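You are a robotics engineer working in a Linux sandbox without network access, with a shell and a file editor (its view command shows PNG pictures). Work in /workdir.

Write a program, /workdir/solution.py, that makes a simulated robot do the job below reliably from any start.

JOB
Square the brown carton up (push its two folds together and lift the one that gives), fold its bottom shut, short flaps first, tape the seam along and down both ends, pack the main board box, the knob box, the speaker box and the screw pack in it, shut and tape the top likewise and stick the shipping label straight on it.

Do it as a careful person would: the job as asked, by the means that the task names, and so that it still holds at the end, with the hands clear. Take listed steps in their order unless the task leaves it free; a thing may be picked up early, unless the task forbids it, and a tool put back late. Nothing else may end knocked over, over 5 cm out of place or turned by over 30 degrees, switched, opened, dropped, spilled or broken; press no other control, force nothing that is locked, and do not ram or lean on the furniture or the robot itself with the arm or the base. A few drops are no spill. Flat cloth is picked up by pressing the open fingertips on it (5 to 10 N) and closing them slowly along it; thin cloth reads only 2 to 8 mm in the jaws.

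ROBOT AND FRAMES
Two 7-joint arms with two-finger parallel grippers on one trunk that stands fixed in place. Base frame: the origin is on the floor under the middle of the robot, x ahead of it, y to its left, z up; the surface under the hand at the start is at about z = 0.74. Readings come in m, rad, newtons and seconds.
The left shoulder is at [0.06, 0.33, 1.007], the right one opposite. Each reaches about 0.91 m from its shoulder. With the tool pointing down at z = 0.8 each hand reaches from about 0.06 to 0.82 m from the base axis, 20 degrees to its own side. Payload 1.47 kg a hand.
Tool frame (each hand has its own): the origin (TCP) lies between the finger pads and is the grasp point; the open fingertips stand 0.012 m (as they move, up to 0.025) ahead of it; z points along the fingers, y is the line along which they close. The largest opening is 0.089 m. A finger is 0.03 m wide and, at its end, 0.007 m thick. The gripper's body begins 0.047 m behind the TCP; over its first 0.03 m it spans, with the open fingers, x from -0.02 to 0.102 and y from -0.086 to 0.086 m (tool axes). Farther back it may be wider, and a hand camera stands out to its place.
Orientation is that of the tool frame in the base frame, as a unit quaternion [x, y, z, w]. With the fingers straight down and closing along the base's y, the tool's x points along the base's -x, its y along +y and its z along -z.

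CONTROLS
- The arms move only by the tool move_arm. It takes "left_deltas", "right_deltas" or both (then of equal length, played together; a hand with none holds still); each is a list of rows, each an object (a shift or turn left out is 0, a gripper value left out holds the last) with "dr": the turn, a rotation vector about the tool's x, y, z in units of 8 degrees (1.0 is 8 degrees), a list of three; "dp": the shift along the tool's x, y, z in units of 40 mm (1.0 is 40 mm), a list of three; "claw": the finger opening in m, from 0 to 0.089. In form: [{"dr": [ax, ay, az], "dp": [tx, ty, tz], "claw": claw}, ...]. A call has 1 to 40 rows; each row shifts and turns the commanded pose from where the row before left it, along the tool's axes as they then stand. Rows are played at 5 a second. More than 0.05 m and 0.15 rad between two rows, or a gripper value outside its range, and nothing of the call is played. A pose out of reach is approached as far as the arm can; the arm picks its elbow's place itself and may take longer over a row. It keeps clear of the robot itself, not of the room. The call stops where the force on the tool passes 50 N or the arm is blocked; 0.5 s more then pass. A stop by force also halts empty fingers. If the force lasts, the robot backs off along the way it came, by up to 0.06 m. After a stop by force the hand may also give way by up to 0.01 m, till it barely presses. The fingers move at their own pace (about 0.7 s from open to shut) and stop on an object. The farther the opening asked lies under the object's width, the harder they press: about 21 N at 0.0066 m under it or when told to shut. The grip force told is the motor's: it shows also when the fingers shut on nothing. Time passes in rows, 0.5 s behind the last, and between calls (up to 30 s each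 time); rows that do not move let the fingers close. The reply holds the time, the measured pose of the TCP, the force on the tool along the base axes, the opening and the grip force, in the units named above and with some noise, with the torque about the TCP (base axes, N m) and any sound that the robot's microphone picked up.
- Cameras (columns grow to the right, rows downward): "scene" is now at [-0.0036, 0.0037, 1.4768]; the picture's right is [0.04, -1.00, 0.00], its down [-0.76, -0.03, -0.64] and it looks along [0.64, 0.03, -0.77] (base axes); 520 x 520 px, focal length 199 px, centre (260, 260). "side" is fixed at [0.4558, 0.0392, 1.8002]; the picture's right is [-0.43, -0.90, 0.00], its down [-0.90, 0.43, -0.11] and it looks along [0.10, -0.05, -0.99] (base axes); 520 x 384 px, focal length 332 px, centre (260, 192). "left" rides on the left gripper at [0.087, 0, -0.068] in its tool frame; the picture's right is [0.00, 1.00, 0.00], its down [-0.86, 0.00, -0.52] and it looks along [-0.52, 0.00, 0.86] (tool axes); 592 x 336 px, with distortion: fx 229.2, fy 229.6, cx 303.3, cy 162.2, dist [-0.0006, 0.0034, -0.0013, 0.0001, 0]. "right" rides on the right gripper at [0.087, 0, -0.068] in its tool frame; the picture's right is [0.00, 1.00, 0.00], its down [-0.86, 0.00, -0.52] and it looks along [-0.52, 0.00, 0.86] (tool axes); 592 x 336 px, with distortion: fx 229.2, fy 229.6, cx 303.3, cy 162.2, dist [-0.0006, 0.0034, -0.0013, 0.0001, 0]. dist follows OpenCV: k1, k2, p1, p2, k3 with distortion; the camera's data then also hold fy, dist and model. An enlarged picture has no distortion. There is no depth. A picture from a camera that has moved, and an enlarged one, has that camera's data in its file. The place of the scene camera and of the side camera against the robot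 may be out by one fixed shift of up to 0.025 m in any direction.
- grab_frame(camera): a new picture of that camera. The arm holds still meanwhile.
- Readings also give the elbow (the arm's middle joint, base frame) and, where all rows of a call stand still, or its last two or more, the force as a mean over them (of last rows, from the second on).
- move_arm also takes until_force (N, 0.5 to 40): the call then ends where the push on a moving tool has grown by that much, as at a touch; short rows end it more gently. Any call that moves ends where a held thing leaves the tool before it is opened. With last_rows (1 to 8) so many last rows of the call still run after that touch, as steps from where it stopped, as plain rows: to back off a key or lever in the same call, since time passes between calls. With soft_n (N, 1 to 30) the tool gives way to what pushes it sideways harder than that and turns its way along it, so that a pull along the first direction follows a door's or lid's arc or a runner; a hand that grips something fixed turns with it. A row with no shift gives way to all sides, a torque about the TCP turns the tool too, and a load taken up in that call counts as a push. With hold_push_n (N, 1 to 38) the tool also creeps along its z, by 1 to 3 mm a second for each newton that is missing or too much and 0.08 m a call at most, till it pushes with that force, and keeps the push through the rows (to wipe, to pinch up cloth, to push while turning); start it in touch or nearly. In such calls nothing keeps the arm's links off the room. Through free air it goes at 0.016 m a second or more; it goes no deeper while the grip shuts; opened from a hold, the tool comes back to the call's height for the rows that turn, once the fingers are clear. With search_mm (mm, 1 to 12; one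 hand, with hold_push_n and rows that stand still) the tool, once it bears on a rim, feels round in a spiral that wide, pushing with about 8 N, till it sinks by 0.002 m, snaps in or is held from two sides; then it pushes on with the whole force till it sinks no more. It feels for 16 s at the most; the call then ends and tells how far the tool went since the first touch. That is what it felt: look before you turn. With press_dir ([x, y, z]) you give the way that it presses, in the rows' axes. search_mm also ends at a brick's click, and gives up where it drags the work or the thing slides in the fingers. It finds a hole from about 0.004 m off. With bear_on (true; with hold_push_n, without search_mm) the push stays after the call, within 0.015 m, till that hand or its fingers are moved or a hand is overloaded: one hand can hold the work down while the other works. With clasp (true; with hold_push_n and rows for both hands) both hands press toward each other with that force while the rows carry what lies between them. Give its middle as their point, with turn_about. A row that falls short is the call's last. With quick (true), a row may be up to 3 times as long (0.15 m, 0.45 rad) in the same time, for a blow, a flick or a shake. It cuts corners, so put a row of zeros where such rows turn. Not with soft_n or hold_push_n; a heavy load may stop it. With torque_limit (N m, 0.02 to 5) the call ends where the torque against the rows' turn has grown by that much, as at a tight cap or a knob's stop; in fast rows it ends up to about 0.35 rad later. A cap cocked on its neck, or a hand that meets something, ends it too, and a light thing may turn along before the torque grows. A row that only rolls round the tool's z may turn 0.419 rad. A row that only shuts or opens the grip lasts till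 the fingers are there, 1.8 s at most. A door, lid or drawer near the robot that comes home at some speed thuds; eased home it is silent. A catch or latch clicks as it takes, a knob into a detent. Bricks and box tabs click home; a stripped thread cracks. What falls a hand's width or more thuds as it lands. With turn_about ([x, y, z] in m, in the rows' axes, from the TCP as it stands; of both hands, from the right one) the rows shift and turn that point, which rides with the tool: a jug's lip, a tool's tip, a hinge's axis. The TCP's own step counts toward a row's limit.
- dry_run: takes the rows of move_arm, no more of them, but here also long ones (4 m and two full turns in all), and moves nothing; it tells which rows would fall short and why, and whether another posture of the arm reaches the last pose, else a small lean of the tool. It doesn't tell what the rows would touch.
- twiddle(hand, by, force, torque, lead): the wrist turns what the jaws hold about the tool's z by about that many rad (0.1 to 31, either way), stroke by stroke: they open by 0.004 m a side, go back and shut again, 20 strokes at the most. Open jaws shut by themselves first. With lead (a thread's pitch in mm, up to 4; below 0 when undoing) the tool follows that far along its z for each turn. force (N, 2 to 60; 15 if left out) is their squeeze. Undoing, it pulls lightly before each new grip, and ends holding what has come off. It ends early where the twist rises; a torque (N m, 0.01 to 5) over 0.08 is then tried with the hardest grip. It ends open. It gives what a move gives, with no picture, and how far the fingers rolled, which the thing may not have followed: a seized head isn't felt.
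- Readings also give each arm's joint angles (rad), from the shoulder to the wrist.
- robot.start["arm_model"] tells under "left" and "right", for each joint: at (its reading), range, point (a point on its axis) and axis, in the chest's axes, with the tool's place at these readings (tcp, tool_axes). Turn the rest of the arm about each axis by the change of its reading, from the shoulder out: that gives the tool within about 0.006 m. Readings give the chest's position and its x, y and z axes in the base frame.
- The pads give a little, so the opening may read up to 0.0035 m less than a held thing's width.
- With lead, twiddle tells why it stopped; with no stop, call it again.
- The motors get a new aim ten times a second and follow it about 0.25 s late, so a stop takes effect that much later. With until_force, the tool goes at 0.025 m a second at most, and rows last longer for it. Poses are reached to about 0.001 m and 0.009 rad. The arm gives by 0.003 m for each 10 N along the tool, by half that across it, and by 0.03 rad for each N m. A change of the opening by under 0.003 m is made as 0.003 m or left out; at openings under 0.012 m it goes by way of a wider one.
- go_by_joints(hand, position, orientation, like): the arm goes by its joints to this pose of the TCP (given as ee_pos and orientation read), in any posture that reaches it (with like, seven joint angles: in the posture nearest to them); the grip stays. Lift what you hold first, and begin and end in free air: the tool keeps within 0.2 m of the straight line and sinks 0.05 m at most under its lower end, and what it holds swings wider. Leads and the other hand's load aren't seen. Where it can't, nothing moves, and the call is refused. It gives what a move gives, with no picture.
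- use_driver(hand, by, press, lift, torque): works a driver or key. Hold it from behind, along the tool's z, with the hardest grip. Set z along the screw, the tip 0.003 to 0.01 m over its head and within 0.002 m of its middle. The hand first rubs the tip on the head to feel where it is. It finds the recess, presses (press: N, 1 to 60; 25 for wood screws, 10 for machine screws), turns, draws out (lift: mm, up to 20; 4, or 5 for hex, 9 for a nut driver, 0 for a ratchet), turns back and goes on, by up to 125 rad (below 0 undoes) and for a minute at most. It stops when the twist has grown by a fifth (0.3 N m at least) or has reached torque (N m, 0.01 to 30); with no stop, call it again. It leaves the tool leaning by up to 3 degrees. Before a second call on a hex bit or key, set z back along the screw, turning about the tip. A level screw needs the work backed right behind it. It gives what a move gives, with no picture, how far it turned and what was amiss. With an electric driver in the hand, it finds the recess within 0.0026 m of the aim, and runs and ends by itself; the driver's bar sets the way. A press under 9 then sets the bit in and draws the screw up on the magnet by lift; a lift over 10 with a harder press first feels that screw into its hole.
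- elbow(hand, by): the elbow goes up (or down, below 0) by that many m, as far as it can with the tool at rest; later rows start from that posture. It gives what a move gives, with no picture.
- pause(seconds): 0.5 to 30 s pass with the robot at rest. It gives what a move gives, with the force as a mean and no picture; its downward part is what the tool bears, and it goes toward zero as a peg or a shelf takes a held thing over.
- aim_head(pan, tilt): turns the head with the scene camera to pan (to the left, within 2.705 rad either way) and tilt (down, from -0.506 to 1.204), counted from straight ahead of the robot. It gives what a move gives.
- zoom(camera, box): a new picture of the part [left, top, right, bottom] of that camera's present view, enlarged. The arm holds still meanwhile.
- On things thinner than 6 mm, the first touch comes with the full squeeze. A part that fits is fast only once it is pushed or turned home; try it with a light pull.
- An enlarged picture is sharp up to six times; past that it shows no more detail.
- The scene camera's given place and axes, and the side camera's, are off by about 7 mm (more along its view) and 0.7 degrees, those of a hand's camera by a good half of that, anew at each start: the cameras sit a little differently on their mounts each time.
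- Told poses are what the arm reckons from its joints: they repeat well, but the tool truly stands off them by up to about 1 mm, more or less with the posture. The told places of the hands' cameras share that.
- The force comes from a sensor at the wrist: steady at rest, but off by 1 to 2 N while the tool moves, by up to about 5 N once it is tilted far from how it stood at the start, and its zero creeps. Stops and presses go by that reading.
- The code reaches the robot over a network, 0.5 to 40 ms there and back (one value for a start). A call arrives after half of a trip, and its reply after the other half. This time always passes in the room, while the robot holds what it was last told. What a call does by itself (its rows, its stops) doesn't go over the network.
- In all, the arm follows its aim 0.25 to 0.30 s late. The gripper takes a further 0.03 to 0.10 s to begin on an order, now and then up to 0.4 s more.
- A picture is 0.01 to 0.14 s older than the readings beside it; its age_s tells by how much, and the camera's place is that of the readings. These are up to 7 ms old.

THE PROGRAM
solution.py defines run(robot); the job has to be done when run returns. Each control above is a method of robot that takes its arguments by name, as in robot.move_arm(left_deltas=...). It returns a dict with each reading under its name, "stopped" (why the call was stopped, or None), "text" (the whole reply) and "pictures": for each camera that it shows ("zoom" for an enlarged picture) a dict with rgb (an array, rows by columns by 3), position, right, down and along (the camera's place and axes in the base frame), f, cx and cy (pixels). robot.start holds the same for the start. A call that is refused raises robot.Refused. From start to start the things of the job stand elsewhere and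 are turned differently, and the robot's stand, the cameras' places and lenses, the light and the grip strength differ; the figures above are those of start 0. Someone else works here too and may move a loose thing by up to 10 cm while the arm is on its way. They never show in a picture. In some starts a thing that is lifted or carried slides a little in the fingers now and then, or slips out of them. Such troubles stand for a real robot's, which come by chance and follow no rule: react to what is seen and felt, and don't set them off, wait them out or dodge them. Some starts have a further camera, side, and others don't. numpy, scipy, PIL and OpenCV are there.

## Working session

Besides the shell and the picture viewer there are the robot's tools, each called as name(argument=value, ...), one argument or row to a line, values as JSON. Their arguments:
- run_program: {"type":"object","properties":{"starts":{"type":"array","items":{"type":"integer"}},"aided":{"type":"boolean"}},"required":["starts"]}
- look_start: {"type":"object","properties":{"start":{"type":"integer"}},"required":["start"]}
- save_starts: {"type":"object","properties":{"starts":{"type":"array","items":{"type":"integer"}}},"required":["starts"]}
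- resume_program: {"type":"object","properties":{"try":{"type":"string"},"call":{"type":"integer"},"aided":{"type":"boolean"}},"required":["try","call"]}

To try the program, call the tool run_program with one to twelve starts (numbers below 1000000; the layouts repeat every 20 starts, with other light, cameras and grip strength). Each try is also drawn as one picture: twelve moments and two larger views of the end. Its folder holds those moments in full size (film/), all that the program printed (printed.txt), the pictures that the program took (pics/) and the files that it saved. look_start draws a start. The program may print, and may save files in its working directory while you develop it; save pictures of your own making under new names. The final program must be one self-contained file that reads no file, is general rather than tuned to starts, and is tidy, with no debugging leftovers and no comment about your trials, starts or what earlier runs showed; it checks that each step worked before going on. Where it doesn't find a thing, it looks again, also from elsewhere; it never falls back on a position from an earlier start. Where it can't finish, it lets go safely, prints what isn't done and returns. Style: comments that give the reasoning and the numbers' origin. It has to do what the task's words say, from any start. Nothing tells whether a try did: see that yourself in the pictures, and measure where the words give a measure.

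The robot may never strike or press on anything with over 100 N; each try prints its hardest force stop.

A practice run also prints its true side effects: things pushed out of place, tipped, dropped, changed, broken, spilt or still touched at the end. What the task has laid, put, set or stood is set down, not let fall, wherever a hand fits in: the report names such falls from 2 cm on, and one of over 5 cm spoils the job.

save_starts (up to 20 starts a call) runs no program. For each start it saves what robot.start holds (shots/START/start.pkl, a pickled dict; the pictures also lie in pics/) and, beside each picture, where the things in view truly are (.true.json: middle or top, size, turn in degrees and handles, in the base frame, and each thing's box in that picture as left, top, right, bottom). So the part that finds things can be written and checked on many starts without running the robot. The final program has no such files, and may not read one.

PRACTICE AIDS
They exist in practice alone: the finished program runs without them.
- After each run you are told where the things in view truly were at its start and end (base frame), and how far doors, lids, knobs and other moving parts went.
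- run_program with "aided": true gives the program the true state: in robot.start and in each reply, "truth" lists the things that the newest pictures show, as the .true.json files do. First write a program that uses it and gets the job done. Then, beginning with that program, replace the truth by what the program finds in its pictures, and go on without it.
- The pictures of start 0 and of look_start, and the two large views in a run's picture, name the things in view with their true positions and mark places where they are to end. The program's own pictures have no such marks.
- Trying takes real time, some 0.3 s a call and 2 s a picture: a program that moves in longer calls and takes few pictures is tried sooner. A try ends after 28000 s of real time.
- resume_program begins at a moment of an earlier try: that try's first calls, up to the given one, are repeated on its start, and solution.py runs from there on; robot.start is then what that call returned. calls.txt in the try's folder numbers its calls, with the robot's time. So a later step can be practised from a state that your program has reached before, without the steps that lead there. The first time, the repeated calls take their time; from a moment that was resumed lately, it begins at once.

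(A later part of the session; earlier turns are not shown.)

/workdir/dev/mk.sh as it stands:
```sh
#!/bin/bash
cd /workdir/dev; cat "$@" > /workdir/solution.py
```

```bash
cd /workdir; ls; ls src dev
```

```text
dev
layouts.txt
pics
runs
shots
solution.py
src
start0
dev:
base.py
common.py
e1.py
e10.py
e11.py
e12.py
e13.py
e14.py
e15.py
e16.py
e17.py
e18.py
e19.py
e2.py
e20.py
e21.py
e3.py
e4.py
e5.py
e6.py
e7.py
e8.py
e9.py
kin.py
kin_old.py
last.sh
lay.py
mk.sh
mont.py
pio.py
t1.py
t2.py
t3.py
t4.py
t5.py
t6.py
t7.py

src:
c1.py
c2.py
devlog.py
layouts.pkl
mk.sh
p1.py
p2.py
p3.py
p4.py
p5.py
p6.py
v1.py
v2.py
v3.py
v4.py
v5.py
v6.py
vload.py
x1.py
```

```bash
cd /workdir/src; cat mk.sh; cat p1.py
```

```text
#!/bin/bash
cd /workdir/src; cat "$@" > /workdir/solution.py; python3 -m pyflakes /workdir/solution.py 2>/dev/null | grep -v redefinition
"""Squares a flat carton up, shuts and tapes its bottom, packs it, shuts and tapes its top and labels it.

Lengths are in m, angles in degrees (joints in rad), forces in N. Places are in the base frame.
"""
import math
import re
from typing import NamedTuple

import cv2
import numpy as np
from scipy.optimize import least_squares
from scipy.spatial.transform import Rotation

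X, Y, Z = np.eye(3)
TABLE = 0.74
HANDS = ('left', 'right')
SIDE = {'left': 1, 'right': -1}


class Stuck(Exception):
    """A step did not work."""


def expect(condition, trouble):
    if not condition:
        raise Stuck(trouble)


# ---------------------------------------------------------------- geometry

def vec(*values):
    return np.array(values, float)


def unit(v):
    return v / np.linalg.norm(v)


def cs(angle):
    return math.cos(math.radians(angle)), math.sin(math.radians(angle))


def rot(axis, angle):
    return Rotation.from_rotvec(unit(axis) * math.radians(angle)).as_matrix()


def heading(yaw):
    return vec(*cs(yaw), 0)


def wrapped(angle, period=360):
    return (angle + period / 2) % period - period / 2


def frame(z, x):
    """Tool axes with the fingers along z and the camera's side as near to x as can be."""
    z = unit(z)
    x = unit(x - z * (z @ x))
    return np.column_stack([x, np.cross(z, x), z])


def leaning(side, angle, x):
    """Tool axes that point down, with the wrist leant over toward side."""
    c, s = cs(angle)
    return frame(-Z * c - side * s, x)


def block(xs, ys, zs):
    return np.array([(x, y, z) for x in xs for y in ys for z in zs], float)


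class Pose(NamedTuple):
    p: np.ndarray
    R: np.ndarray

    def shifted(self, by):
        return Pose(self.p + by, self.R)

    def raised(self, dz):
        return self.shifted(Z * dz)

    def carries(self, points):
        return self.p + np.asarray(points) @ self.R.T

    def backed(self, by):
        return self.shifted(-by * self.R[:, 2])

    def then(self, local):
        return Pose(self.carries(local.p), self.R @ local.R)

    def inverse(self):
        return Pose(-self.p @ self.R, self.R.T)


def placing(local, point, R):
    """The pose with axes R that brings the tool's point local to point."""
    return Pose(point - R @ vec(*local), R)


def rows_between(a, b, step, turn):
    angle = np.linalg.norm(Rotation.from_matrix(a.R.T @ b.R).as_rotvec())
    return max(1, math.ceil(np.linalg.norm(b.p - a.p) / step), math.ceil(angle / turn))


def line(a, b, n):
    turn = Rotation.from_matrix(a.R.T @ b.R).as_rotvec()
    return [Pose(a.p + (b.p - a.p) * t, a.R @ Rotation.from_rotvec(turn * t).as_matrix())
            for t in np.arange(1, n + 1) / n]


def subdivided(poses):
    return poses[:1] + [p for a, b in zip(poses, poses[1:]) for p in line(a, b, rows_between(a, b, 0.04, 0.15))]


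class Spot(NamedTuple):
    """Where a thing stands on the table and how it is turned."""
    x: float
    y: float
    yaw: float

    @property
    def pose(self):
        return Pose(vec(self.x, self.y, TABLE), rot(Z, self.yaw))

    def gap(self, other):
        return math.hypot(self.x - other.x, self.y - other.y)

    def matches(self, other, distance, angle, period=360):
        return self.gap(other) < distance and abs(wrapped(self.yaw - other.yaw, period)) < angle


class Solid(NamedTuple):
    """An upright box on the table that the arms keep clear of."""
    spot: Spot
    size: tuple

    def distance(self, points):
        p, R = self.spot.pose
        local = (points - p) @ R
        over = np.stack([abs(local[..., 0]) - self.size[0] / 2, abs(local[..., 1]) - self.size[1] / 2,
                         local[..., 2] - self.size[2]], -1)
        return np.linalg.norm(np.maximum(over, 0), axis=-1) + np.minimum(over.max(-1), 0)


def clearance(points, solids):
    """How far each point is from the nearest of the solids and the table."""
    return np.min([points[..., 2] - TABLE] + [s.distance(points) for s in solids], 0)


def gap(outline, poses, solids):
    """How near an outline comes to the solids on its way through the poses."""
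    points = np.vstack([pose.carries(outline) for pose in subdivided(list(poses))])
    return min([s.distance(points).min() for s in solids], default=1)
```

```bash
cd /workdir/src; cat p2.py
```

```text
# ---------------------------------------------------------------- arms

def fingertip(opening):
    """How far the fingertips stand ahead of the TCP; they swing forward as they close."""
    return float(np.interp(opening, (0, 0.03, 0.06, 0.089), (0.0243, 0.025, 0.021, 0.012)))


TIP = fingertip(0)


def hand_outline(opening):
    """Points on the outside of a hand, in its tool frame: fingers, knuckles, body, plug and camera."""
    tip, finger, knuckle = fingertip(opening), opening / 2 + 0.007, 0.05 + 0.4 * opening
    return np.vstack([block((-0.015, 0, 0.015), (-finger, finger), (tip, tip - 0.015)),
                      block((-0.015, 0.015), (-finger - 0.006, finger + 0.006), (tip - 0.03,)),
                      block((-0.018, 0.018), (-knuckle, knuckle), (tip - 0.045, tip - 0.07)),
                      block((-0.036, 0, 0.036), (-0.05, 0, 0.05), (-0.045, -0.1, -0.15)),
                      block((-0.058,), (-0.02, 0.02), (-0.075, -0.115)),
                      block((0.07, 0.098), (-0.013, 0.013), (-0.0615,)),
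                      block((0.111,), (-0.013, 0.013), (-0.083,))])


class Arm:
    """The kinematics of one arm. Every method works on a batch of postures."""

    def __init__(self, model, chest):
        self.at = np.array(model['at'])
        self.low, self.high = np.array(model['range']).T
        self.points = chest.carries(model['point'])
        self.axes = np.array([chest.R @ unit(vec(*a)) for a in model['axis']])
        self.tcp = chest.carries(model['tcp'])
        self.tool = chest.R @ Rotation.from_matrix(np.array(model['tool_axes']).T).as_matrix()
        self.crossers = [np.cross(np.eye(3), a) for a in self.axes]
        self.side = np.sign(self.points[0, 1])

    def forward(self, q):
        R, t = np.tile(np.eye(3), (len(q), 1, 1)), np.zeros((len(q), 3))
        points, axes = np.empty((len(q), 7, 3)), np.empty((len(q), 7, 3))
        for i, turn in enumerate((q - self.at).T[..., None, None]):
            points[:, i], axes[:, i] = R @ self.points[i] + t, R @ self.axes[i]
            K = self.crossers[i]
            R = R @ (np.eye(3) + np.sin(turn) * K + (1 - np.cos(turn)) * (K @ K))
            t = points[:, i] - R @ self.points[i]
        return R @ self.tcp + t, R @ self.tool, points, axes

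    def step(self, q, pose, damping=1e-5):
        """One least-motion step toward pose; a radian counts as 0.3 m."""
        p, R, points, axes = self.forward(q)
        error = np.hstack([pose.p - p, 0.3 * Rotation.from_matrix(pose.R @ R.transpose(0, 2, 1)).as_rotvec()])
        Jt = np.concatenate([np.cross(axes, p[:, None] - points), 0.3 * axes], 2)
        JJt = Jt.transpose(0, 2, 1) @ Jt
        dq = (Jt @ np.linalg.solve(JJt + damping * np.eye(6), error[..., None]))[..., 0]
        q = q + dq * np.minimum(1, 0.4 / (abs(dq).max(1, keepdims=True) + 1e-9))
        return q, np.linalg.norm(error, axis=1), JJt

    def postures(self, pose, count=200):
        """Postures with the elbow up that reach pose, from seeds spread over the joints' middle ranges."""
        spread = np.random.default_rng(0).uniform(-1, 1, (count, 7))
        q = vec(0, 0, 0, 1.7, 0, 1.0, 0) + spread * vec(1.3, 1.0, 1.3, 0.7, 1.8, 1.5, 2.8)
        for _ in range(30):
            q, error, _ = self.step(q, pose, 1e-4)
            q = np.clip(q, self.low, self.high)
        return q[error < 0.002]

    def links(self, q):
        """Points along the links' axes, from the upper arm to the gripper's body."""
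        p, R, points, _ = self.forward(q)
        knots = np.stack([points[:, i] for i in (0, 2, 3, 4, 6)] + [p - 0.1 * R[:, :, 2]], 1)
        shares = ((0, .35), (0, .7), (1, 0), (2, 0), (2, .2), (2, .4), (2, .6), (2, .8), (3, 0), (3, .5), (4, 0), (4, 1))
        return np.stack([knots[:, i] * (1 - t) + knots[:, i + 1] * t for i, t in shares], 1)

    def strain(self, q, path, solids, other):
        """Tracks path as the controller does and scores the worst moment: under 1 is easy, over 4 will fail."""
        worst = np.zeros(len(q))
        for pose in path:
            for _ in range(3):
                q, error, JJt = self.step(q, pose)
            links = self.links(q)
            agility = np.sqrt(np.maximum(np.linalg.eigvalsh(JJt)[:, 0], 0))
            shortfalls = (
                (10, 0.35 - np.minimum(q - self.low, self.high - q).min(1)),                  # joint limits
                (40, 0.06 - agility),                                                         # singular postures
                (300, error - 0.002),                                                         # reach
                (30, 0.2 - np.linalg.norm(links[..., :2], axis=2).min(1)),                    # the trunk
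                (30, 0.98 - links[:, 2:5, 2].min(1)),                                         # a hanging elbow
                (60, 0.1 - clearance(links[:, :-1], solids).min(1)),                          # the room
                (30, 0.2 - np.linalg.norm(links[:, :, None] - other, axis=3).min((1, 2))),    # the other arm
                (1.5, 1.3 - links[:, 3, 2]), (2, 0.33 - links[:, 3, 1] * self.side))          # elbow high and outside
            worst = np.maximum(worst, sum(weight * np.maximum(lack, 0) for weight, lack in shortfalls))
        return worst


# Here the hands hide nothing on the table from the head, and every joint is near its middle.
PARK = {'left': Pose(vec(0.36, 0.48, 1.1), frame(-Z, X)), 'right': Pose(vec(0.36, -0.48, 1.1), frame(-Z, X))}


class Bot:
    """Moves the hands by poses in the base frame."""

    def __init__(self, robot):
        self.robot, self.last = robot, robot.start
        chest = Pose(vec(*self.last['chest position']), np.array(self.last['chest axes'], float).T)
        self.arms = {h: Arm(self.last['arm_model'][h], chest) for h in HANDS}
        self.solids = {}                                     # for each thing, the boxes that it fills
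        self.loads = {h: np.zeros((0, 3)) for h in HANDS}    # the outline of what a hand carries
        self.heard = ''
        # Rows are relative to the commanded pose, which a pressing hand is not at, so it is kept here.
        self.aim = {h: self.pose(h) for h in HANDS}

    def pose(self, hand):
        return Pose(vec(*self.last[hand + '_ee_pos']), Rotation.from_quat(self.last[hand + '_orientation']).as_matrix())

    def force(self, hand):
        return vec(*self.last.get(hand + '_mean force', self.last[hand + '_contact_force']))

    def opening(self, hand):
        return self.last[hand + '_gripper_width']

    def joints(self, hand):
        return np.array([self.last[hand + '_joint angles']], float)

    def sync(self, *hands):
        for hand in hands:
            self.aim[hand] = self.pose(hand)

    def call(self, control, **arguments):
        reply = getattr(self.robot, control)(**arguments)
        self.heard += ' '.join(re.findall(r'heard:.*', reply['text']))
        if 'left_ee_pos' in reply:
            self.last = reply
        return reply

    def play(self, paths, claw=None, **options):
        """Plays up to 40 poses a hand in one call. Returns why it ended early, or None."""
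        deltas = {}
        for hand, path in paths.items():
            opening = claw.get(hand) if isinstance(claw, dict) else claw
            deltas[hand + '_deltas'] = [
                {'dp': (a.R.T @ (b.p - a.p) / 0.04).tolist(),
                 'dr': (Rotation.from_matrix(a.R.T @ b.R).as_rotvec() / math.radians(8)).tolist(),
                 **({} if opening is None else {'claw': float(opening)})}
                for a, b in zip([self.aim[hand]] + path, path)]
            self.aim[hand] = path[-1]
        reply = self.call('move_arm', **deltas, **options)
        why = reply['stopped'] or next((t for t in reply['text'].split('\n') if 'out of reach' in t), None)
        if why or 'hold_push_n' in options:
            self.sync(*paths)
        return why

    def rows(self, goals, step, turn):
        """Fills in the way from the present aims through the goals, in step for both hands."""
        paths = {h: [self.aim[h]] for h in goals}
        for poses in zip(*goals.values()):
            n = max(rows_between(paths[h][-1], pose, step, turn) for h, pose in zip(goals, poses))
            for hand, pose in zip(goals, poses):
                paths[hand] += line(paths[hand][-1], pose, n)
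        return {h: path[1:] for h, path in paths.items()}

    def move(self, step=0.045, turn=0.14, rest=0, claw=None, **goals):
        """Moves left, right or both through a pose or a list of poses; rest adds still rows."""
        paths = self.rows({h: [g] if isinstance(g, Pose) else g for h, g in goals.items()}, step, turn)
        paths = {h: path + path[-1:] * rest for h, path in paths.items()}
        stops = 0
        while any(paths.values()):
            why = self.play({h: path[:40] for h, path in paths.items()}, claw)
            if not why:
                paths = {h: path[40:] for h, path in paths.items()}
                continue
            # Fingers that come off a thing they only pressed on end the call as a lost load does.
            # The move goes on; whoever carries something checks the opening afterwards.
            stops += 1
            if 'left the tool' not in why or stops > 3:
                raise Stuck('a move ended early: ' + why)
            row = re.search(r'row (\d+)', self.last['text'])
            paths = self.rows({h: path[int(row.group(1)) - 1 if row else 0:] for h, path in paths.items()}, 0.045, 0.14)

    def grip(self, hand, opening):
        self.play({hand: [self.aim[hand]] * 3}, opening)
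        return self.opening(hand)

    def touch(self, hand, goal, force):
        """Moves slowly toward goal; tells whether something stopped the hand."""
        return bool(self.play(self.rows({hand: [goal]}, 0.003, 0.05), until_force=force))

    def press(self, hand, force):
        """Presses straight down and keeps pressing while the other hand works."""
        self.play({hand: [self.aim[hand]] * 8}, hold_push_n=force, bear_on=True,
                  press_dir=(self.aim[hand].R.T @ -Z).tolist())

    def leave(self, **shifts):
        """Backs off from what the hands touch; once they are free, they are where they are aimed."""
        self.move(**{h: self.aim[h].shifted(by) for h, by in shifts.items()}, step=0.03)
        self.sync(*shifts)

    def obstacles(self, *but):
        return [solid for name, solids in self.solids.items() if name not in but for solid in solids]

    def outline(self, hand):
        return np.vstack([hand_outline(self.opening(hand)), self.loads[hand]])

    def is_clear(self, hand, poses):
        """Whether the hand passes everything by 2 cm, or at least by as much as at the way's ends."""
        other = HANDS[hand == 'left']
        points = np.array([pose.carries(self.outline(hand)) for pose in poses])
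        theirs = self.pose(other).carries(self.outline(other))
        links = self.arms[other].links(self.joints(other))[0]
        gaps = np.min([clearance(points, self.obstacles()).min(1),
                       np.linalg.norm(points[:, :, None] - theirs, axis=3).min((1, 2)) - 0.02,
                       np.linalg.norm(points[:, :, None] - links, axis=3).min((1, 2)) - 0.06], 0)
        return gaps.min() > min(0.02, gaps[0] - 0.003, gaps[-1] - 0.003)

    def plan(self, hand, path):
        """The postures at the start of path, best first, with their strains."""
        arm, other = self.arms[hand], HANDS[hand == 'left']
        starts = arm.postures(path[0])
        if not len(starts):
            return starts, np.array([np.inf])
        strains = arm.strain(starts, subdivided(path), self.obstacles(), self.arms[other].links(self.joints(other))[0])
        order = np.argsort(strains + 0.08 * abs(starts - self.joints(hand)).max(1))
        return starts[order], strains[order]

    def transit(self, hand, path):
        """Goes straight to the start of path if that leaves the arm fit for the rest, else by the joints."""
        arm, now, other = self.arms[hand], self.joints(hand), HANDS[hand == 'left']
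        theirs = self.arms[other].links(self.joints(other))[0]
        starts, strains = self.plan(hand, path)
        straight = subdivided([self.pose(hand), path[0]])
        strain = arm.strain(now, straight[1:] + subdivided(path), self.obstacles(), theirs)[0]
        if strain < min(strains[0] + 0.3, 4) and self.is_clear(hand, straight):
            self.move(**{hand: path[0]})
            return True
        for q in starts[strains < strains[0] + 0.6][:25]:
            swing = now + (q - now) * np.linspace(0, 1, 25)[:, None]
            links = arm.links(swing)
            if (self.is_clear(hand, list(map(Pose, *arm.forward(swing)[:2])))
                    and clearance(links[:, :-1], self.obstacles()).min() > 0.07
                    and np.linalg.norm(links[:, :, None] - theirs, axis=3).min() > 0.14):
                try:
                    reply = self.call('go_by_joints', hand=hand, position=path[0].p.tolist(), like=q.tolist(),
                                      orientation=Rotation.from_matrix(path[0].R).as_quat().tolist())
                except self.robot.Refused:
                    continue
                self.sync(hand)
                if reply['stopped'] and 'left the tool' not in reply['stopped']:
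                    raise Stuck('the %s arm was stopped: %s' % (hand, reply['stopped']))
                return True
        return False

    def reach(self, hand, *path):
        """Brings a free hand to the first pose, in a posture from which it can follow the others."""
        self.sync(hand)
        path = list(path)
        if self.transit(hand, path):
            return
        for via in (self.pose(hand).raised(0.1), PARK[hand]):
            if self.transit(hand, [via]) and self.transit(hand, path):
                return
        if not self.transit(hand, [path[0].raised(0.1)] + path):
            raise Stuck('the %s hand finds no clear way' % hand)
        self.move(**{hand: path[0]})

    def park(self, *hands):
        for hand in hands:
            if rows_between(self.pose(hand), PARK[hand], 0.01, 0.05) > 1:
                self.reach(hand, PARK[hand])
```

```bash
cd /workdir/src; cat p3.py
```

```text
# ---------------------------------------------------------------- things

# A colour is log(R/B), 2 log(G/sqrt(RB)) and a little of log brightness, each less the table's.
# Shade, exposure and a camera's colour cast drop out of the first two.
BROWN, ORANGE, BLUE = vec(0.74, 0.06, 0), vec(1.35, 0.26, 0), vec(-0.6, -0.03, 0)
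WHITE, PINK, GREEN, YELLOW = vec(0.24, -0.05, 0), vec(0.47, -0.61, 0), vec(-0.08, 0.92, 0), vec(1.7, 1.04, 0)
PAPER = WHITE + vec(0, 0, 0.07)

# How far a fit may go from its first guess: shifts along x, y and z, turns about them, and a lean of z toward x.
ON_TABLE = vec(0.05, 0.05, 0, 0, 0, 0.5, 0)
LEANING = ON_TABLE + vec(0, 0, 0, 0, 0, 0, 0.5)


def box(x, y, z):
    """The corners of a box; a single number stands for plus and minus that."""
    return block(*[(-v, v) if np.isscalar(v) else v for v in (x, y, z)])


def drum(x, y, radius, z):
    return np.array([vec(x, y, level) + radius * heading(a) for a in range(0, 360, 15) for level in z])


class Shape(NamedTuple):
    """What a thing looks like, in its own frame, whose origin is on the table."""
    colour: np.ndarray
    parts: tuple            # convex parts whose common outline is looked for
    period: float = 180     # it looks the same when turned by this
    vague: tuple = ()       # parts of uncertain place that may hide some of that outline
    bulk: tuple = ()        # parts of other colours, which only count as obstacles
    ground: np.ndarray = vec(0, 0, 0)    # the colour that it is seen against
    give: np.ndarray = ON_TABLE

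    @property
    def size(self):
        return np.ptp(np.vstack(self.parts), axis=0)

    def solids(self, spot):
        ends = [(part.min(0), part.max(0)) for part in self.parts + self.vague + self.bulk]
        return [Solid(Spot(*spot.pose.carries((low + high) / 2)[:2], spot.yaw), (*(high - low)[:2], high[2]))
                for low, high in ends]


# Sizes are measured on the things. An item's long side is its x.
ITEMS = {'main board box': Shape(PINK, (box(0.0525, 0.026, (0, 0.026)),)),
         'knob box': Shape(WHITE, (box(0.039, 0.021, (0, 0.028)),)),
         'speaker box': Shape(GREEN, (box(0.023, 0.023, (0, 0.03)),), 90),
         'screw pack': Shape(YELLOW, (drum(0, 0, 0.023, (0, 0.033)),), 15)}

# The tape gun lies on its side. Its x runs from the handle to the roller, along the handle's middle.
GUN = Shape(BLUE, (box((-0.15, -0.025), 0.0102, (0.0145, 0.0435)), drum(0.037, 0.027, 0.0357, (0.0545,))), 360,
            bulk=(drum(0.037, 0.027, 0.0535, (0, 0.057)), box((0.03, 0.154), (-0.048, 0.005), (0, 0.058))))

# The label lies on the feeder and stands out over its front; x points from its front to its back.
LABEL = Shape(PAPER, (box(0.057, 0.046, (0.075,)),), 360, bulk=(box((-0.033, 0.085), 0.06, (0, 0.075)),))

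# The leaflet leans back from its lower edge. Only its lower part is seen against the table.
LEAFLET = Shape(WHITE, (np.vstack([box((0,), 0.21, (0,)), box((0.06,), 0.21, (0.118,))]),), 360,
                vague=(np.vstack([box((0.055,), 0.21, (0.108,)), box((0.135,), 0.21, (0.265,))]),
                       box((0.01, 0.193), 0.21, (0, 0.003))))

# The carton's x runs along its long walls. LONG and WIDE are half its outside, WALL is its height.
LONG, WIDE, WALL, FLAP = 0.117, 0.0925, 0.096, 0.092
END = WALL / 2 + FLAP
# The rim's height over the table: standing on the top flaps, and on the shut bottom. FLOOR is the floor's inside.
UPENDED, UPRIGHT, FLOOR = 0.187, 0.098, 0.008

# Flat, its origin is the middle of the long wall that lies on the table, and the fold at -x is a little raised.
FLAT = Shape(BROWN, (box(0.113, END, (0, 0.003)), box((-0.293, -0.067), END, (0.0105, 0.0135)),
                     np.vstack([box((0.113,), END - 0.004, (0.0065,)), box((-0.063,), END - 0.004, (0.0135,))]),
                     np.vstack([box((-0.117,), END - 0.004, (0,)), box((-0.293,), END - 0.004, (0.007,))]),
                     np.vstack([box((0.115,), WALL / 2, (0, 0.0065)), box((-0.295,), WALL / 2, (0.007, 0.0135))])), 360)
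TUBE = Shape(BROWN, (box(LONG - 0.003, END, (0, 2 * WIDE)), box(LONG, END - 0.004, (0.003, 2 * WIDE - 0.003))),
             give=LEANING)


def standing(rim, shut=False):
    """The carton with its rim so high over the table."""
    flaps = () if shut else (box(LONG + 0.004, WIDE + 0.004, (rim + 0.004, rim + FLAP)),)
    return Shape(BROWN, (box(LONG, WIDE, (0.001, rim + 0.003 * shut)),), vague=flaps)


# ---------------------------------------------------------------- seeing

def moved(pose, by):
    lean = np.array([[1, 0, math.sin(by[6])], [0, 1, 0], [0, 0, math.cos(by[6])]]) if len(by) > 6 else np.eye(3)
    return Pose(pose.carries(by[:3]), pose.R @ Rotation.from_rotvec(by[3:6]).as_matrix() @ lean)


def spot_of(pose):
    return Spot(*pose.p[:2], math.degrees(math.atan2(pose.R[1, 0], pose.R[0, 0])))


def sample(image, uv):
    return cv2.remap(image, np.float32(uv - 0.5), None, cv2.INTER_LINEAR, borderMode=cv2.BORDER_REPLICATE)


class Edges(NamedTuple):
    """Points on a thing's outline, and where the picture shows its edge beside each."""
    local: np.ndarray
    normals: np.ndarray
    seen: np.ndarray
    sharp: np.ndarray

    def misfit(self, view, pose):
        return ((view.project(pose.carries(self.local)) - self.seen) * self.normals).sum(1)


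class View:
    """A picture without distortion. The camera's axes are right, down and along."""

    def __init__(self, picture):
        self.told = self.camera = Pose(vec(*picture['position']),
                                       np.column_stack([picture[k] for k in ('right', 'down', 'along')]))
        self.f, self.centre = picture['f'], vec(picture['cx'], picture['cy'])
        self.size = vec(*picture['rgb'].shape[1::-1])
        r, g, b = np.log(cv2.GaussianBlur(np.float32(picture['rgb']), (0, 0), 0.7) + 4).transpose(2, 0, 1)
        self.colours = np.dstack([r - b, 2 * g - r - b, 0.05 * (r + g + b)])

    def project(self, points):
        local = (points - self.camera.p) @ self.camera.R
        return self.centre + self.f * local[..., :2] / np.maximum(local[..., 2:], 0.01)

    def onto(self, uv, z):
        """Where the rays through these pixels meet the level z."""
        rays = np.hstack([(uv - self.centre) / self.f, np.ones((len(uv), 1))]) @ self.camera.R.T
        return self.camera.p + rays * (z - self.camera.p[2]) / rays[:, 2:]

    def shows(self, uv):
        return ((uv > 4) & (uv < self.size - 4)).all(-1)

    def scale(self, point):
        """Pixels to a metre, at this point."""
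        return self.f / np.linalg.norm(point - self.camera.p)

    def likeness(self, colour, ground=vec(0, 0, 0)):
        apart = np.linalg.norm((self.colours - colour)[..., :2], axis=2)
        return np.float32(np.clip(1.15 - apart / np.linalg.norm(colour - ground), 0, 1))

    def depth(self, shape):
        """How far each pixel's colour lies along the way from the ground's to the thing's."""
        way = shape.colour - shape.ground
        return np.float32(np.clip((self.colours - shape.ground) @ way / (way @ way), -0.1, 1.15))

    def outline(self, shape, pose):
        """Points every few pixels along the visible outline, in the thing's frame, with their outward normals."""
        hulls = []
        for part in shape.parts + shape.vague:
            uv = self.project(pose.carries(part))
            order = cv2.convexHull(np.float32(uv), returnPoints=False)[:, 0]
            sides = np.roll(uv[order], -1, 0) - uv[order]
            lengths = np.linalg.norm(sides, axis=1)
            hulls.append((part[order], uv[order], sides[:, ::-1] * (1, -1) / lengths[:, None], lengths))
        local, normals = [], []
        for corners, _, outward, lengths in hulls[:len(shape.parts)]:
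            for a, b, normal, count in zip(corners, np.roll(corners, -1, 0), outward, np.minimum(lengths // 5 + 1, 60)):
                local += [a + (b - a) * (k + 0.5) / count for k in range(int(count))]
                normals += [normal] * int(count)
        local, normals = np.array(local), np.array(normals)
        beside = self.project(pose.carries(local)) + 0.5 * normals
        free = self.shows(beside)
        for _, corners, outward, _ in hulls:
            free &= ((beside[:, None] - corners) * outward).sum(2).max(1) > 0
        return local[free], normals[free]

    def edges(self, shape, pose, reach, depth):
        """Looks across the outline, by reach either way, for the step from the thing's colour to the ground's."""
        local, normals = self.outline(shape, pose)
        if len(local) < 10:
            return None
        uv, span = self.project(pose.carries(local)), max(reach * self.scale(pose.p), 3)
        across = np.arange(-span - 3, span + 3, 0.25)
        profiles = sample(depth, uv[:, None] + across[:, None] * normals[:, None])
        slope = np.arange(-12, 13) * np.exp(-(np.arange(-12, 13) / 7) ** 2)
        steps = cv2.filter2D(profiles, -1, -2 * slope[None] / abs(slope).sum())
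        best = (steps * (1 - 0.5 * abs(across) / span) * (abs(across) <= span)).argmax(1)
        return Edges(local, normals, uv + across[best, None] * normals, steps[np.arange(len(best)), best] > 0.2)

    def fit(self, shape, guess):
        """Moves the outline onto the picture's edges. Returns the pose and the share of the outline borne out."""
        depth, give, by = self.depth(shape), shape.give, np.zeros(7)
        for reach in np.geomspace(min(shape.size[:2].min() / 3, 0.04), 0.003, 5):
            edges = self.edges(shape, moved(guess, by * give), reach, depth)
            if edges is None:
                return guess, 0
            slack = max(reach * self.scale(guess.p) / 4, 0.7)
            by = least_squares(lambda t: np.append(edges.misfit(self, moved(guess, t * give)) * edges.sharp / slack, t),
                               by, loss='cauchy', max_nfev=12).x
        pose = moved(guess, by * give)
        near = abs(edges.misfit(self, pose)) < max(0.0025 * self.scale(pose.p), 1.5)
        inside = sample(self.likeness(shape.colour, shape.ground), (edges.seen - 2 * edges.normals)[None])[0]
        return pose, np.mean(near & edges.sharp & (inside > 0.35))

    def search(self, shape, around, radius, yaws, allowed=lambda spot: True):
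        """The best fit within radius of around. Fits start where a stencil of the outline best matches the colour."""
        cell, level = shape.size[:2].min() / 12, TABLE + np.vstack(shape.parts)[:, 2].mean()
        rim = int(np.linalg.norm(np.vstack(shape.parts), axis=1).max() / cell) + 4
        steps = np.arange(-int(radius / cell) - rim, int(radius / cell) + rim + 1) * cell
        grid = np.dstack([*np.meshgrid(around[0] + steps, around[1] + steps), np.full((len(steps),) * 2, level)])
        uv = self.project(grid)
        plan = sample(self.likeness(shape.colour, shape.ground), uv) * self.shows(uv)
        matches = []
        for yaw in yaws:
            stencil = np.zeros((2 * rim + 1,) * 2, np.float32)
            for part in shape.parts + shape.vague:
                shadow = self.onto(self.project(Spot(*around[:2], yaw).pose.carries(part)), level)[:, :2] - vec(*around[:2])
                cv2.fillConvexPoly(stencil, cv2.convexHull(np.int32(np.round(shadow / cell + rim))), 1)
            border = cv2.dilate(stencil, np.ones((5, 5))) - stencil
            matches.append(cv2.matchTemplate(np.float32(plan), stencil / stencil.sum() - border / border.sum(), cv2.TM_CCORR))
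        matches, fits = np.array(matches), [(None, 0)]
        for _ in range(6):
            turn, row, column = np.unravel_index(matches.argmax(), matches.shape)
            if matches[turn, row, column] < 0.1:
                break
            matches[:, max(row - 5, 0):row + 6, max(column - 5, 0):column + 6] = 0
            pose, share = self.fit(shape, Spot(*grid[row + rim, column + rim, :2], yaws[turn]).pose)
            if allowed(spot_of(pose)):
                fits.append((pose, share))
        return max(fits, key=lambda fit: fit[1])

    def table_colour(self):
        """The table fills a good third of the work area, and but for the gun's handle nothing there is bluer."""
        uv = self.project(block(np.arange(0.45, 0.7, 0.01), np.arange(-0.6, 0.35, 0.01), (TABLE,)))
        colours = sample(self.colours, uv[None, self.shows(uv)])[0]
        ranked = colours[colours[:, 0].argsort()]
        return np.median(ranked[len(ranked) // 10:len(ranked) // 3], 0)


def calibrate(views, guess):
    """Finds how each camera sits on its mount from (camera, view) pairs of the flat carton.

    A hand camera's errors change sides when the hand is turned round, so the views together fix the carton's
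    place; the carton in turn fixes the scene camera. The spreads are those stated for the cameras."""
    cameras = ('scene',) + HANDS
    spread = np.concatenate([[0.02] * 3, [0.01] * 3] + [[0.003] * 3, [0.005] * 3] * 2 + [ON_TABLE])

    def place(t):
        mounts = dict(zip(cameras, (t * spread)[:18].reshape(3, 6)))
        for camera, view in views:
            view.camera = moved(view.told, mounts[camera])
        return mounts, moved(guess, (t * spread)[18:])

    # Each view is first fitted alone, so that its edges are the right ones whatever its camera's error.
    sights = []
    for _, view in views:
        pose = view.fit(FLAT._replace(give=vec(0.01, 0.01, 0.02, 0.02, 0.02, 0.02, 0)), view.fit(FLAT, guess)[0])[0]
        sights.append((view, view.edges(FLAT, pose, 0.003, view.depth(FLAT))))
    if any(edges is None for _, edges in sights):
        return None, None, 1

    def misfits(t):
        pose = place(t)[1]
        return np.concatenate([edges.misfit(view, pose)[edges.sharp] / view.scale(pose.p) for view, edges in sights])

    t = np.zeros(len(spread))
    for slack in (0.01, 0.002):
        t = least_squares(lambda t: np.append(misfits(t) / slack, t), t, loss='soft_l1').x
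    return (*place(t), np.median(abs(misfits(t))))
```

```bash
cd /workdir/src; cat p4.py
```

```text
class Scene:
    """Takes the pictures, and keeps where the things were last seen."""

    def __init__(self, bot):
        self.bot, self.shapes, self.spots = bot, {}, {}
        self.whole = {hand: View(bot.last['pictures'][hand]) for hand in HANDS}
        self.rides = {hand: bot.pose(hand).inverse().then(self.whole[hand].told) for hand in HANDS}
        self.mounts = {camera: np.zeros(6) for camera in ('scene',) + HANDS}
        self.tints = {}      # the table's colour in each camera
        self.table = None    # the table's outline

    def note(self, name, shape, spot):
        self.shapes[name], self.spots[name], self.bot.solids[name] = shape, spot, shape.solids(spot)
        return spot

    def view(self, camera, points):
        """An enlarged picture of these points."""
        whole = self.whole[camera]
        if camera in HANDS:
            self.bot.call('pause', seconds=0.5)    # a picture is older than the readings, so the hand has to rest
            whole.camera = self.bot.pose(camera).then(self.rides[camera])
        uv = whole.project(points)
        half = whole.size / 2 * np.clip((np.ptp(uv, axis=0) / whole.size).max(), 1 / 6, 0.98)
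        middle = np.clip((uv.min(0) + uv.max(0)) / 2, half, whole.size - half)
        corners = np.append(middle - half, middle + half).clip(0, np.tile(whole.size, 2))
        view = View(self.bot.call('zoom', camera=camera, box=corners.tolist())['pictures']['zoom'])
        view.camera = moved(view.told, self.mounts[camera])
        if camera not in self.tints:
            self.tints[camera] = view.table_colour()
        view.colours -= self.tints[camera]
        return view

    def view_of(self, shape, around, radius, camera='scene'):
        return self.view(camera, np.vstack([Spot(*around).pose.carries(np.vstack(shape.parts)) + corner
                                            for corner in box(radius + 0.015, radius + 0.015, (0,))]))

    def margin(self, point):
        """How far inside the table's edge a point lies."""
        return cv2.pointPolygonTest(self.table, (float(point[0]), float(point[1])), True)

    def look(self, name, shape, around, radius, camera='scene', turn=180):
        """Looks for a thing within radius and turn of around. Returns its pose, or None."""
        def allowed(spot):
            inside = name in ITEMS and clearance(spot.pose.p + Z * 0.02, self.bot.obstacles(name, *ITEMS)) < 0
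            return self.margin(spot) > -0.02 and not inside and abs(wrapped(spot.yaw - around.yaw, shape.period)) < turn + 10

        yaws = around.yaw + np.arange(-min(turn, shape.period / 2), min(turn, shape.period / 2) + 1, 10)
        pose, share = self.view_of(shape, around, radius, camera).search(shape, around, radius, yaws, allowed)
        if share < 0.6:
            return None
        if radius > 2 * shape.size.max():    # it was small in that picture
            return self.look(name, shape, spot_of(pose), 0.02, camera, 20)
        spot = spot_of(pose)
        self.note(name, shape, spot._replace(yaw=around.yaw + wrapped(spot.yaw - around.yaw, shape.period)))
        return pose

    def overlook(self, hand, around, height=0.3):
        """Holds a hand's camera straight over a place, or as near to that as the arm reaches."""
        shoulder = self.bot.arms[hand].points[1]
        way = vec(around[0], around[1], shoulder[2]) - shoulder
        ahead, point = unit(way), vec(around[0], around[1], TABLE)
        eye = point + Z * height - ahead * max(np.linalg.norm(way) - 0.72, 0)
        along = unit(point - eye)
        camera = Pose(eye, frame(along, np.cross(ahead, Z)))
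        self.bot.reach(hand, camera.then(self.rides[hand].inverse()))

    def locate(self, name, shape=None, around=None, radius=0.12, hands=HANDS, turn=180):
        """Finds a thing from the head; failing that with these hands out of the way, and then from above."""
        shape, around = shape or self.shapes[name], around or self.spots[name]
        pose = self.look(name, shape, around, radius, turn=turn)
        if pose is None and hands:
            self.bot.park(*hands)
            pose = self.look(name, shape, around, radius + 0.1, turn=turn)
        places = [(around.x, around.y), *block((0.45, 0.75), (0.25, -0.15, -0.55), (0,))]
        for place in places:
            hand = 'left' if place[1] > -0.1 else 'right'
            if pose is None and hand in hands and math.dist(place[:2], around[:2]) < radius + 0.25:
                self.overlook(hand, place, 0.3 + shape.size[2] * 0.6)
                pose = self.look(name, shape, Spot(*place[:2], around.yaw), 0.25, hand, turn)
                self.bot.park(hand)
        expect(pose is not None, 'the %s is not to be seen' % name)
        return pose

    def stands(self, name):
        """Whether a thing still stands where it was seen, though arms may hide half of it now."""
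        shape, spot = self.shapes[name], self.spots[name]
        pose, share = self.view_of(shape, spot, 0.02).fit(shape, spot.pose)
        return share > 0.3 and spot_of(pose).matches(spot, 0.004, 2, shape.period)

    def survey(self):
        """Finds the table and all things on it, and calibrates the cameras."""
        bot = self.bot
        bot.call('aim_head', pan=0.0, tilt=0.95)
        bot.park(*HANDS)
        self.whole['scene'] = View(bot.call('grab_frame', camera='scene')['pictures']['scene'])
        self.trace_table()
        self.locate('leaflet', LEAFLET, Spot(0.8, -0.15, 0), 0.25, (), turn=30)
        self.locate('carton', FLAT, Spot(0.5, -0.12, 90), 0.25, turn=50)
        self.calibrate()
        self.trace_table()
        self.locate('leaflet', hands=(), turn=10)
        self.locate('label', LABEL, Spot(0.68, 0.12, 0), 0.25, turn=50)
        self.locate('gun', GUN, Spot(0.58, -0.55, 0), 0.22)
        for name, shape in ITEMS.items():
            self.locate(name, shape, Spot(0.56, 0.1, 0), 0.33)

    def trace_table(self):
        """The table's outline is the hull of the large patches of its colour."""
        grid = block(np.arange(0.1, 1.2, 0.005), np.arange(-1, 0.7, 0.005), (TABLE,)).reshape(220, -1, 3)
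        view = self.view('scene', box((0.25, 1), (-0.8, 0.5), (TABLE,)))
        uv = view.project(grid)
        alike = np.linalg.norm(cv2.blur(sample(view.colours, uv), (3, 3)) * (1, 1, 1.8), axis=2) < 0.1
        patches = cv2.morphologyEx(np.uint8(alike & view.shows(uv)), cv2.MORPH_OPEN, np.ones((5, 5)))
        _, labels, stats, _ = cv2.connectedComponentsWithStats(patches)
        large = (stats[labels, cv2.CC_STAT_AREA] > 1000) & (labels > 0)
        expect(large.any(), 'the table is not to be seen')
        self.table = cv2.convexHull(np.float32(grid[large, :2]))

    def calibrate(self):
        """Each hand looks at the flat carton from both sides."""
        self.locate('carton', turn=20)
        spot, views = self.spots['carton'], []
        for hand in HANDS:
            for lean, x, back, height in ((31, -1, 0.1, 0.24), (0, 1, 0.08, 0.27)):
                local = Pose(vec(-0.09 + SIDE[hand] * 0.05, back, height), leaning(Y, lean, x * Y))
                self.bot.reach(hand, spot.pose.then(local))
                views.append((hand, self.view_of(FLAT, spot, 0.03, hand)))
            self.bot.park(hand)
        expect(self.stands('carton'), 'the carton has been moved')
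        views.append(('scene', self.view_of(FLAT, spot, 0.03)))
        mounts, pose, misfit = calibrate(views, spot.pose)
        expect(misfit < 0.0005, 'the cameras do not agree')
        self.mounts = mounts
        self.note('carton', FLAT, spot_of(pose))
```

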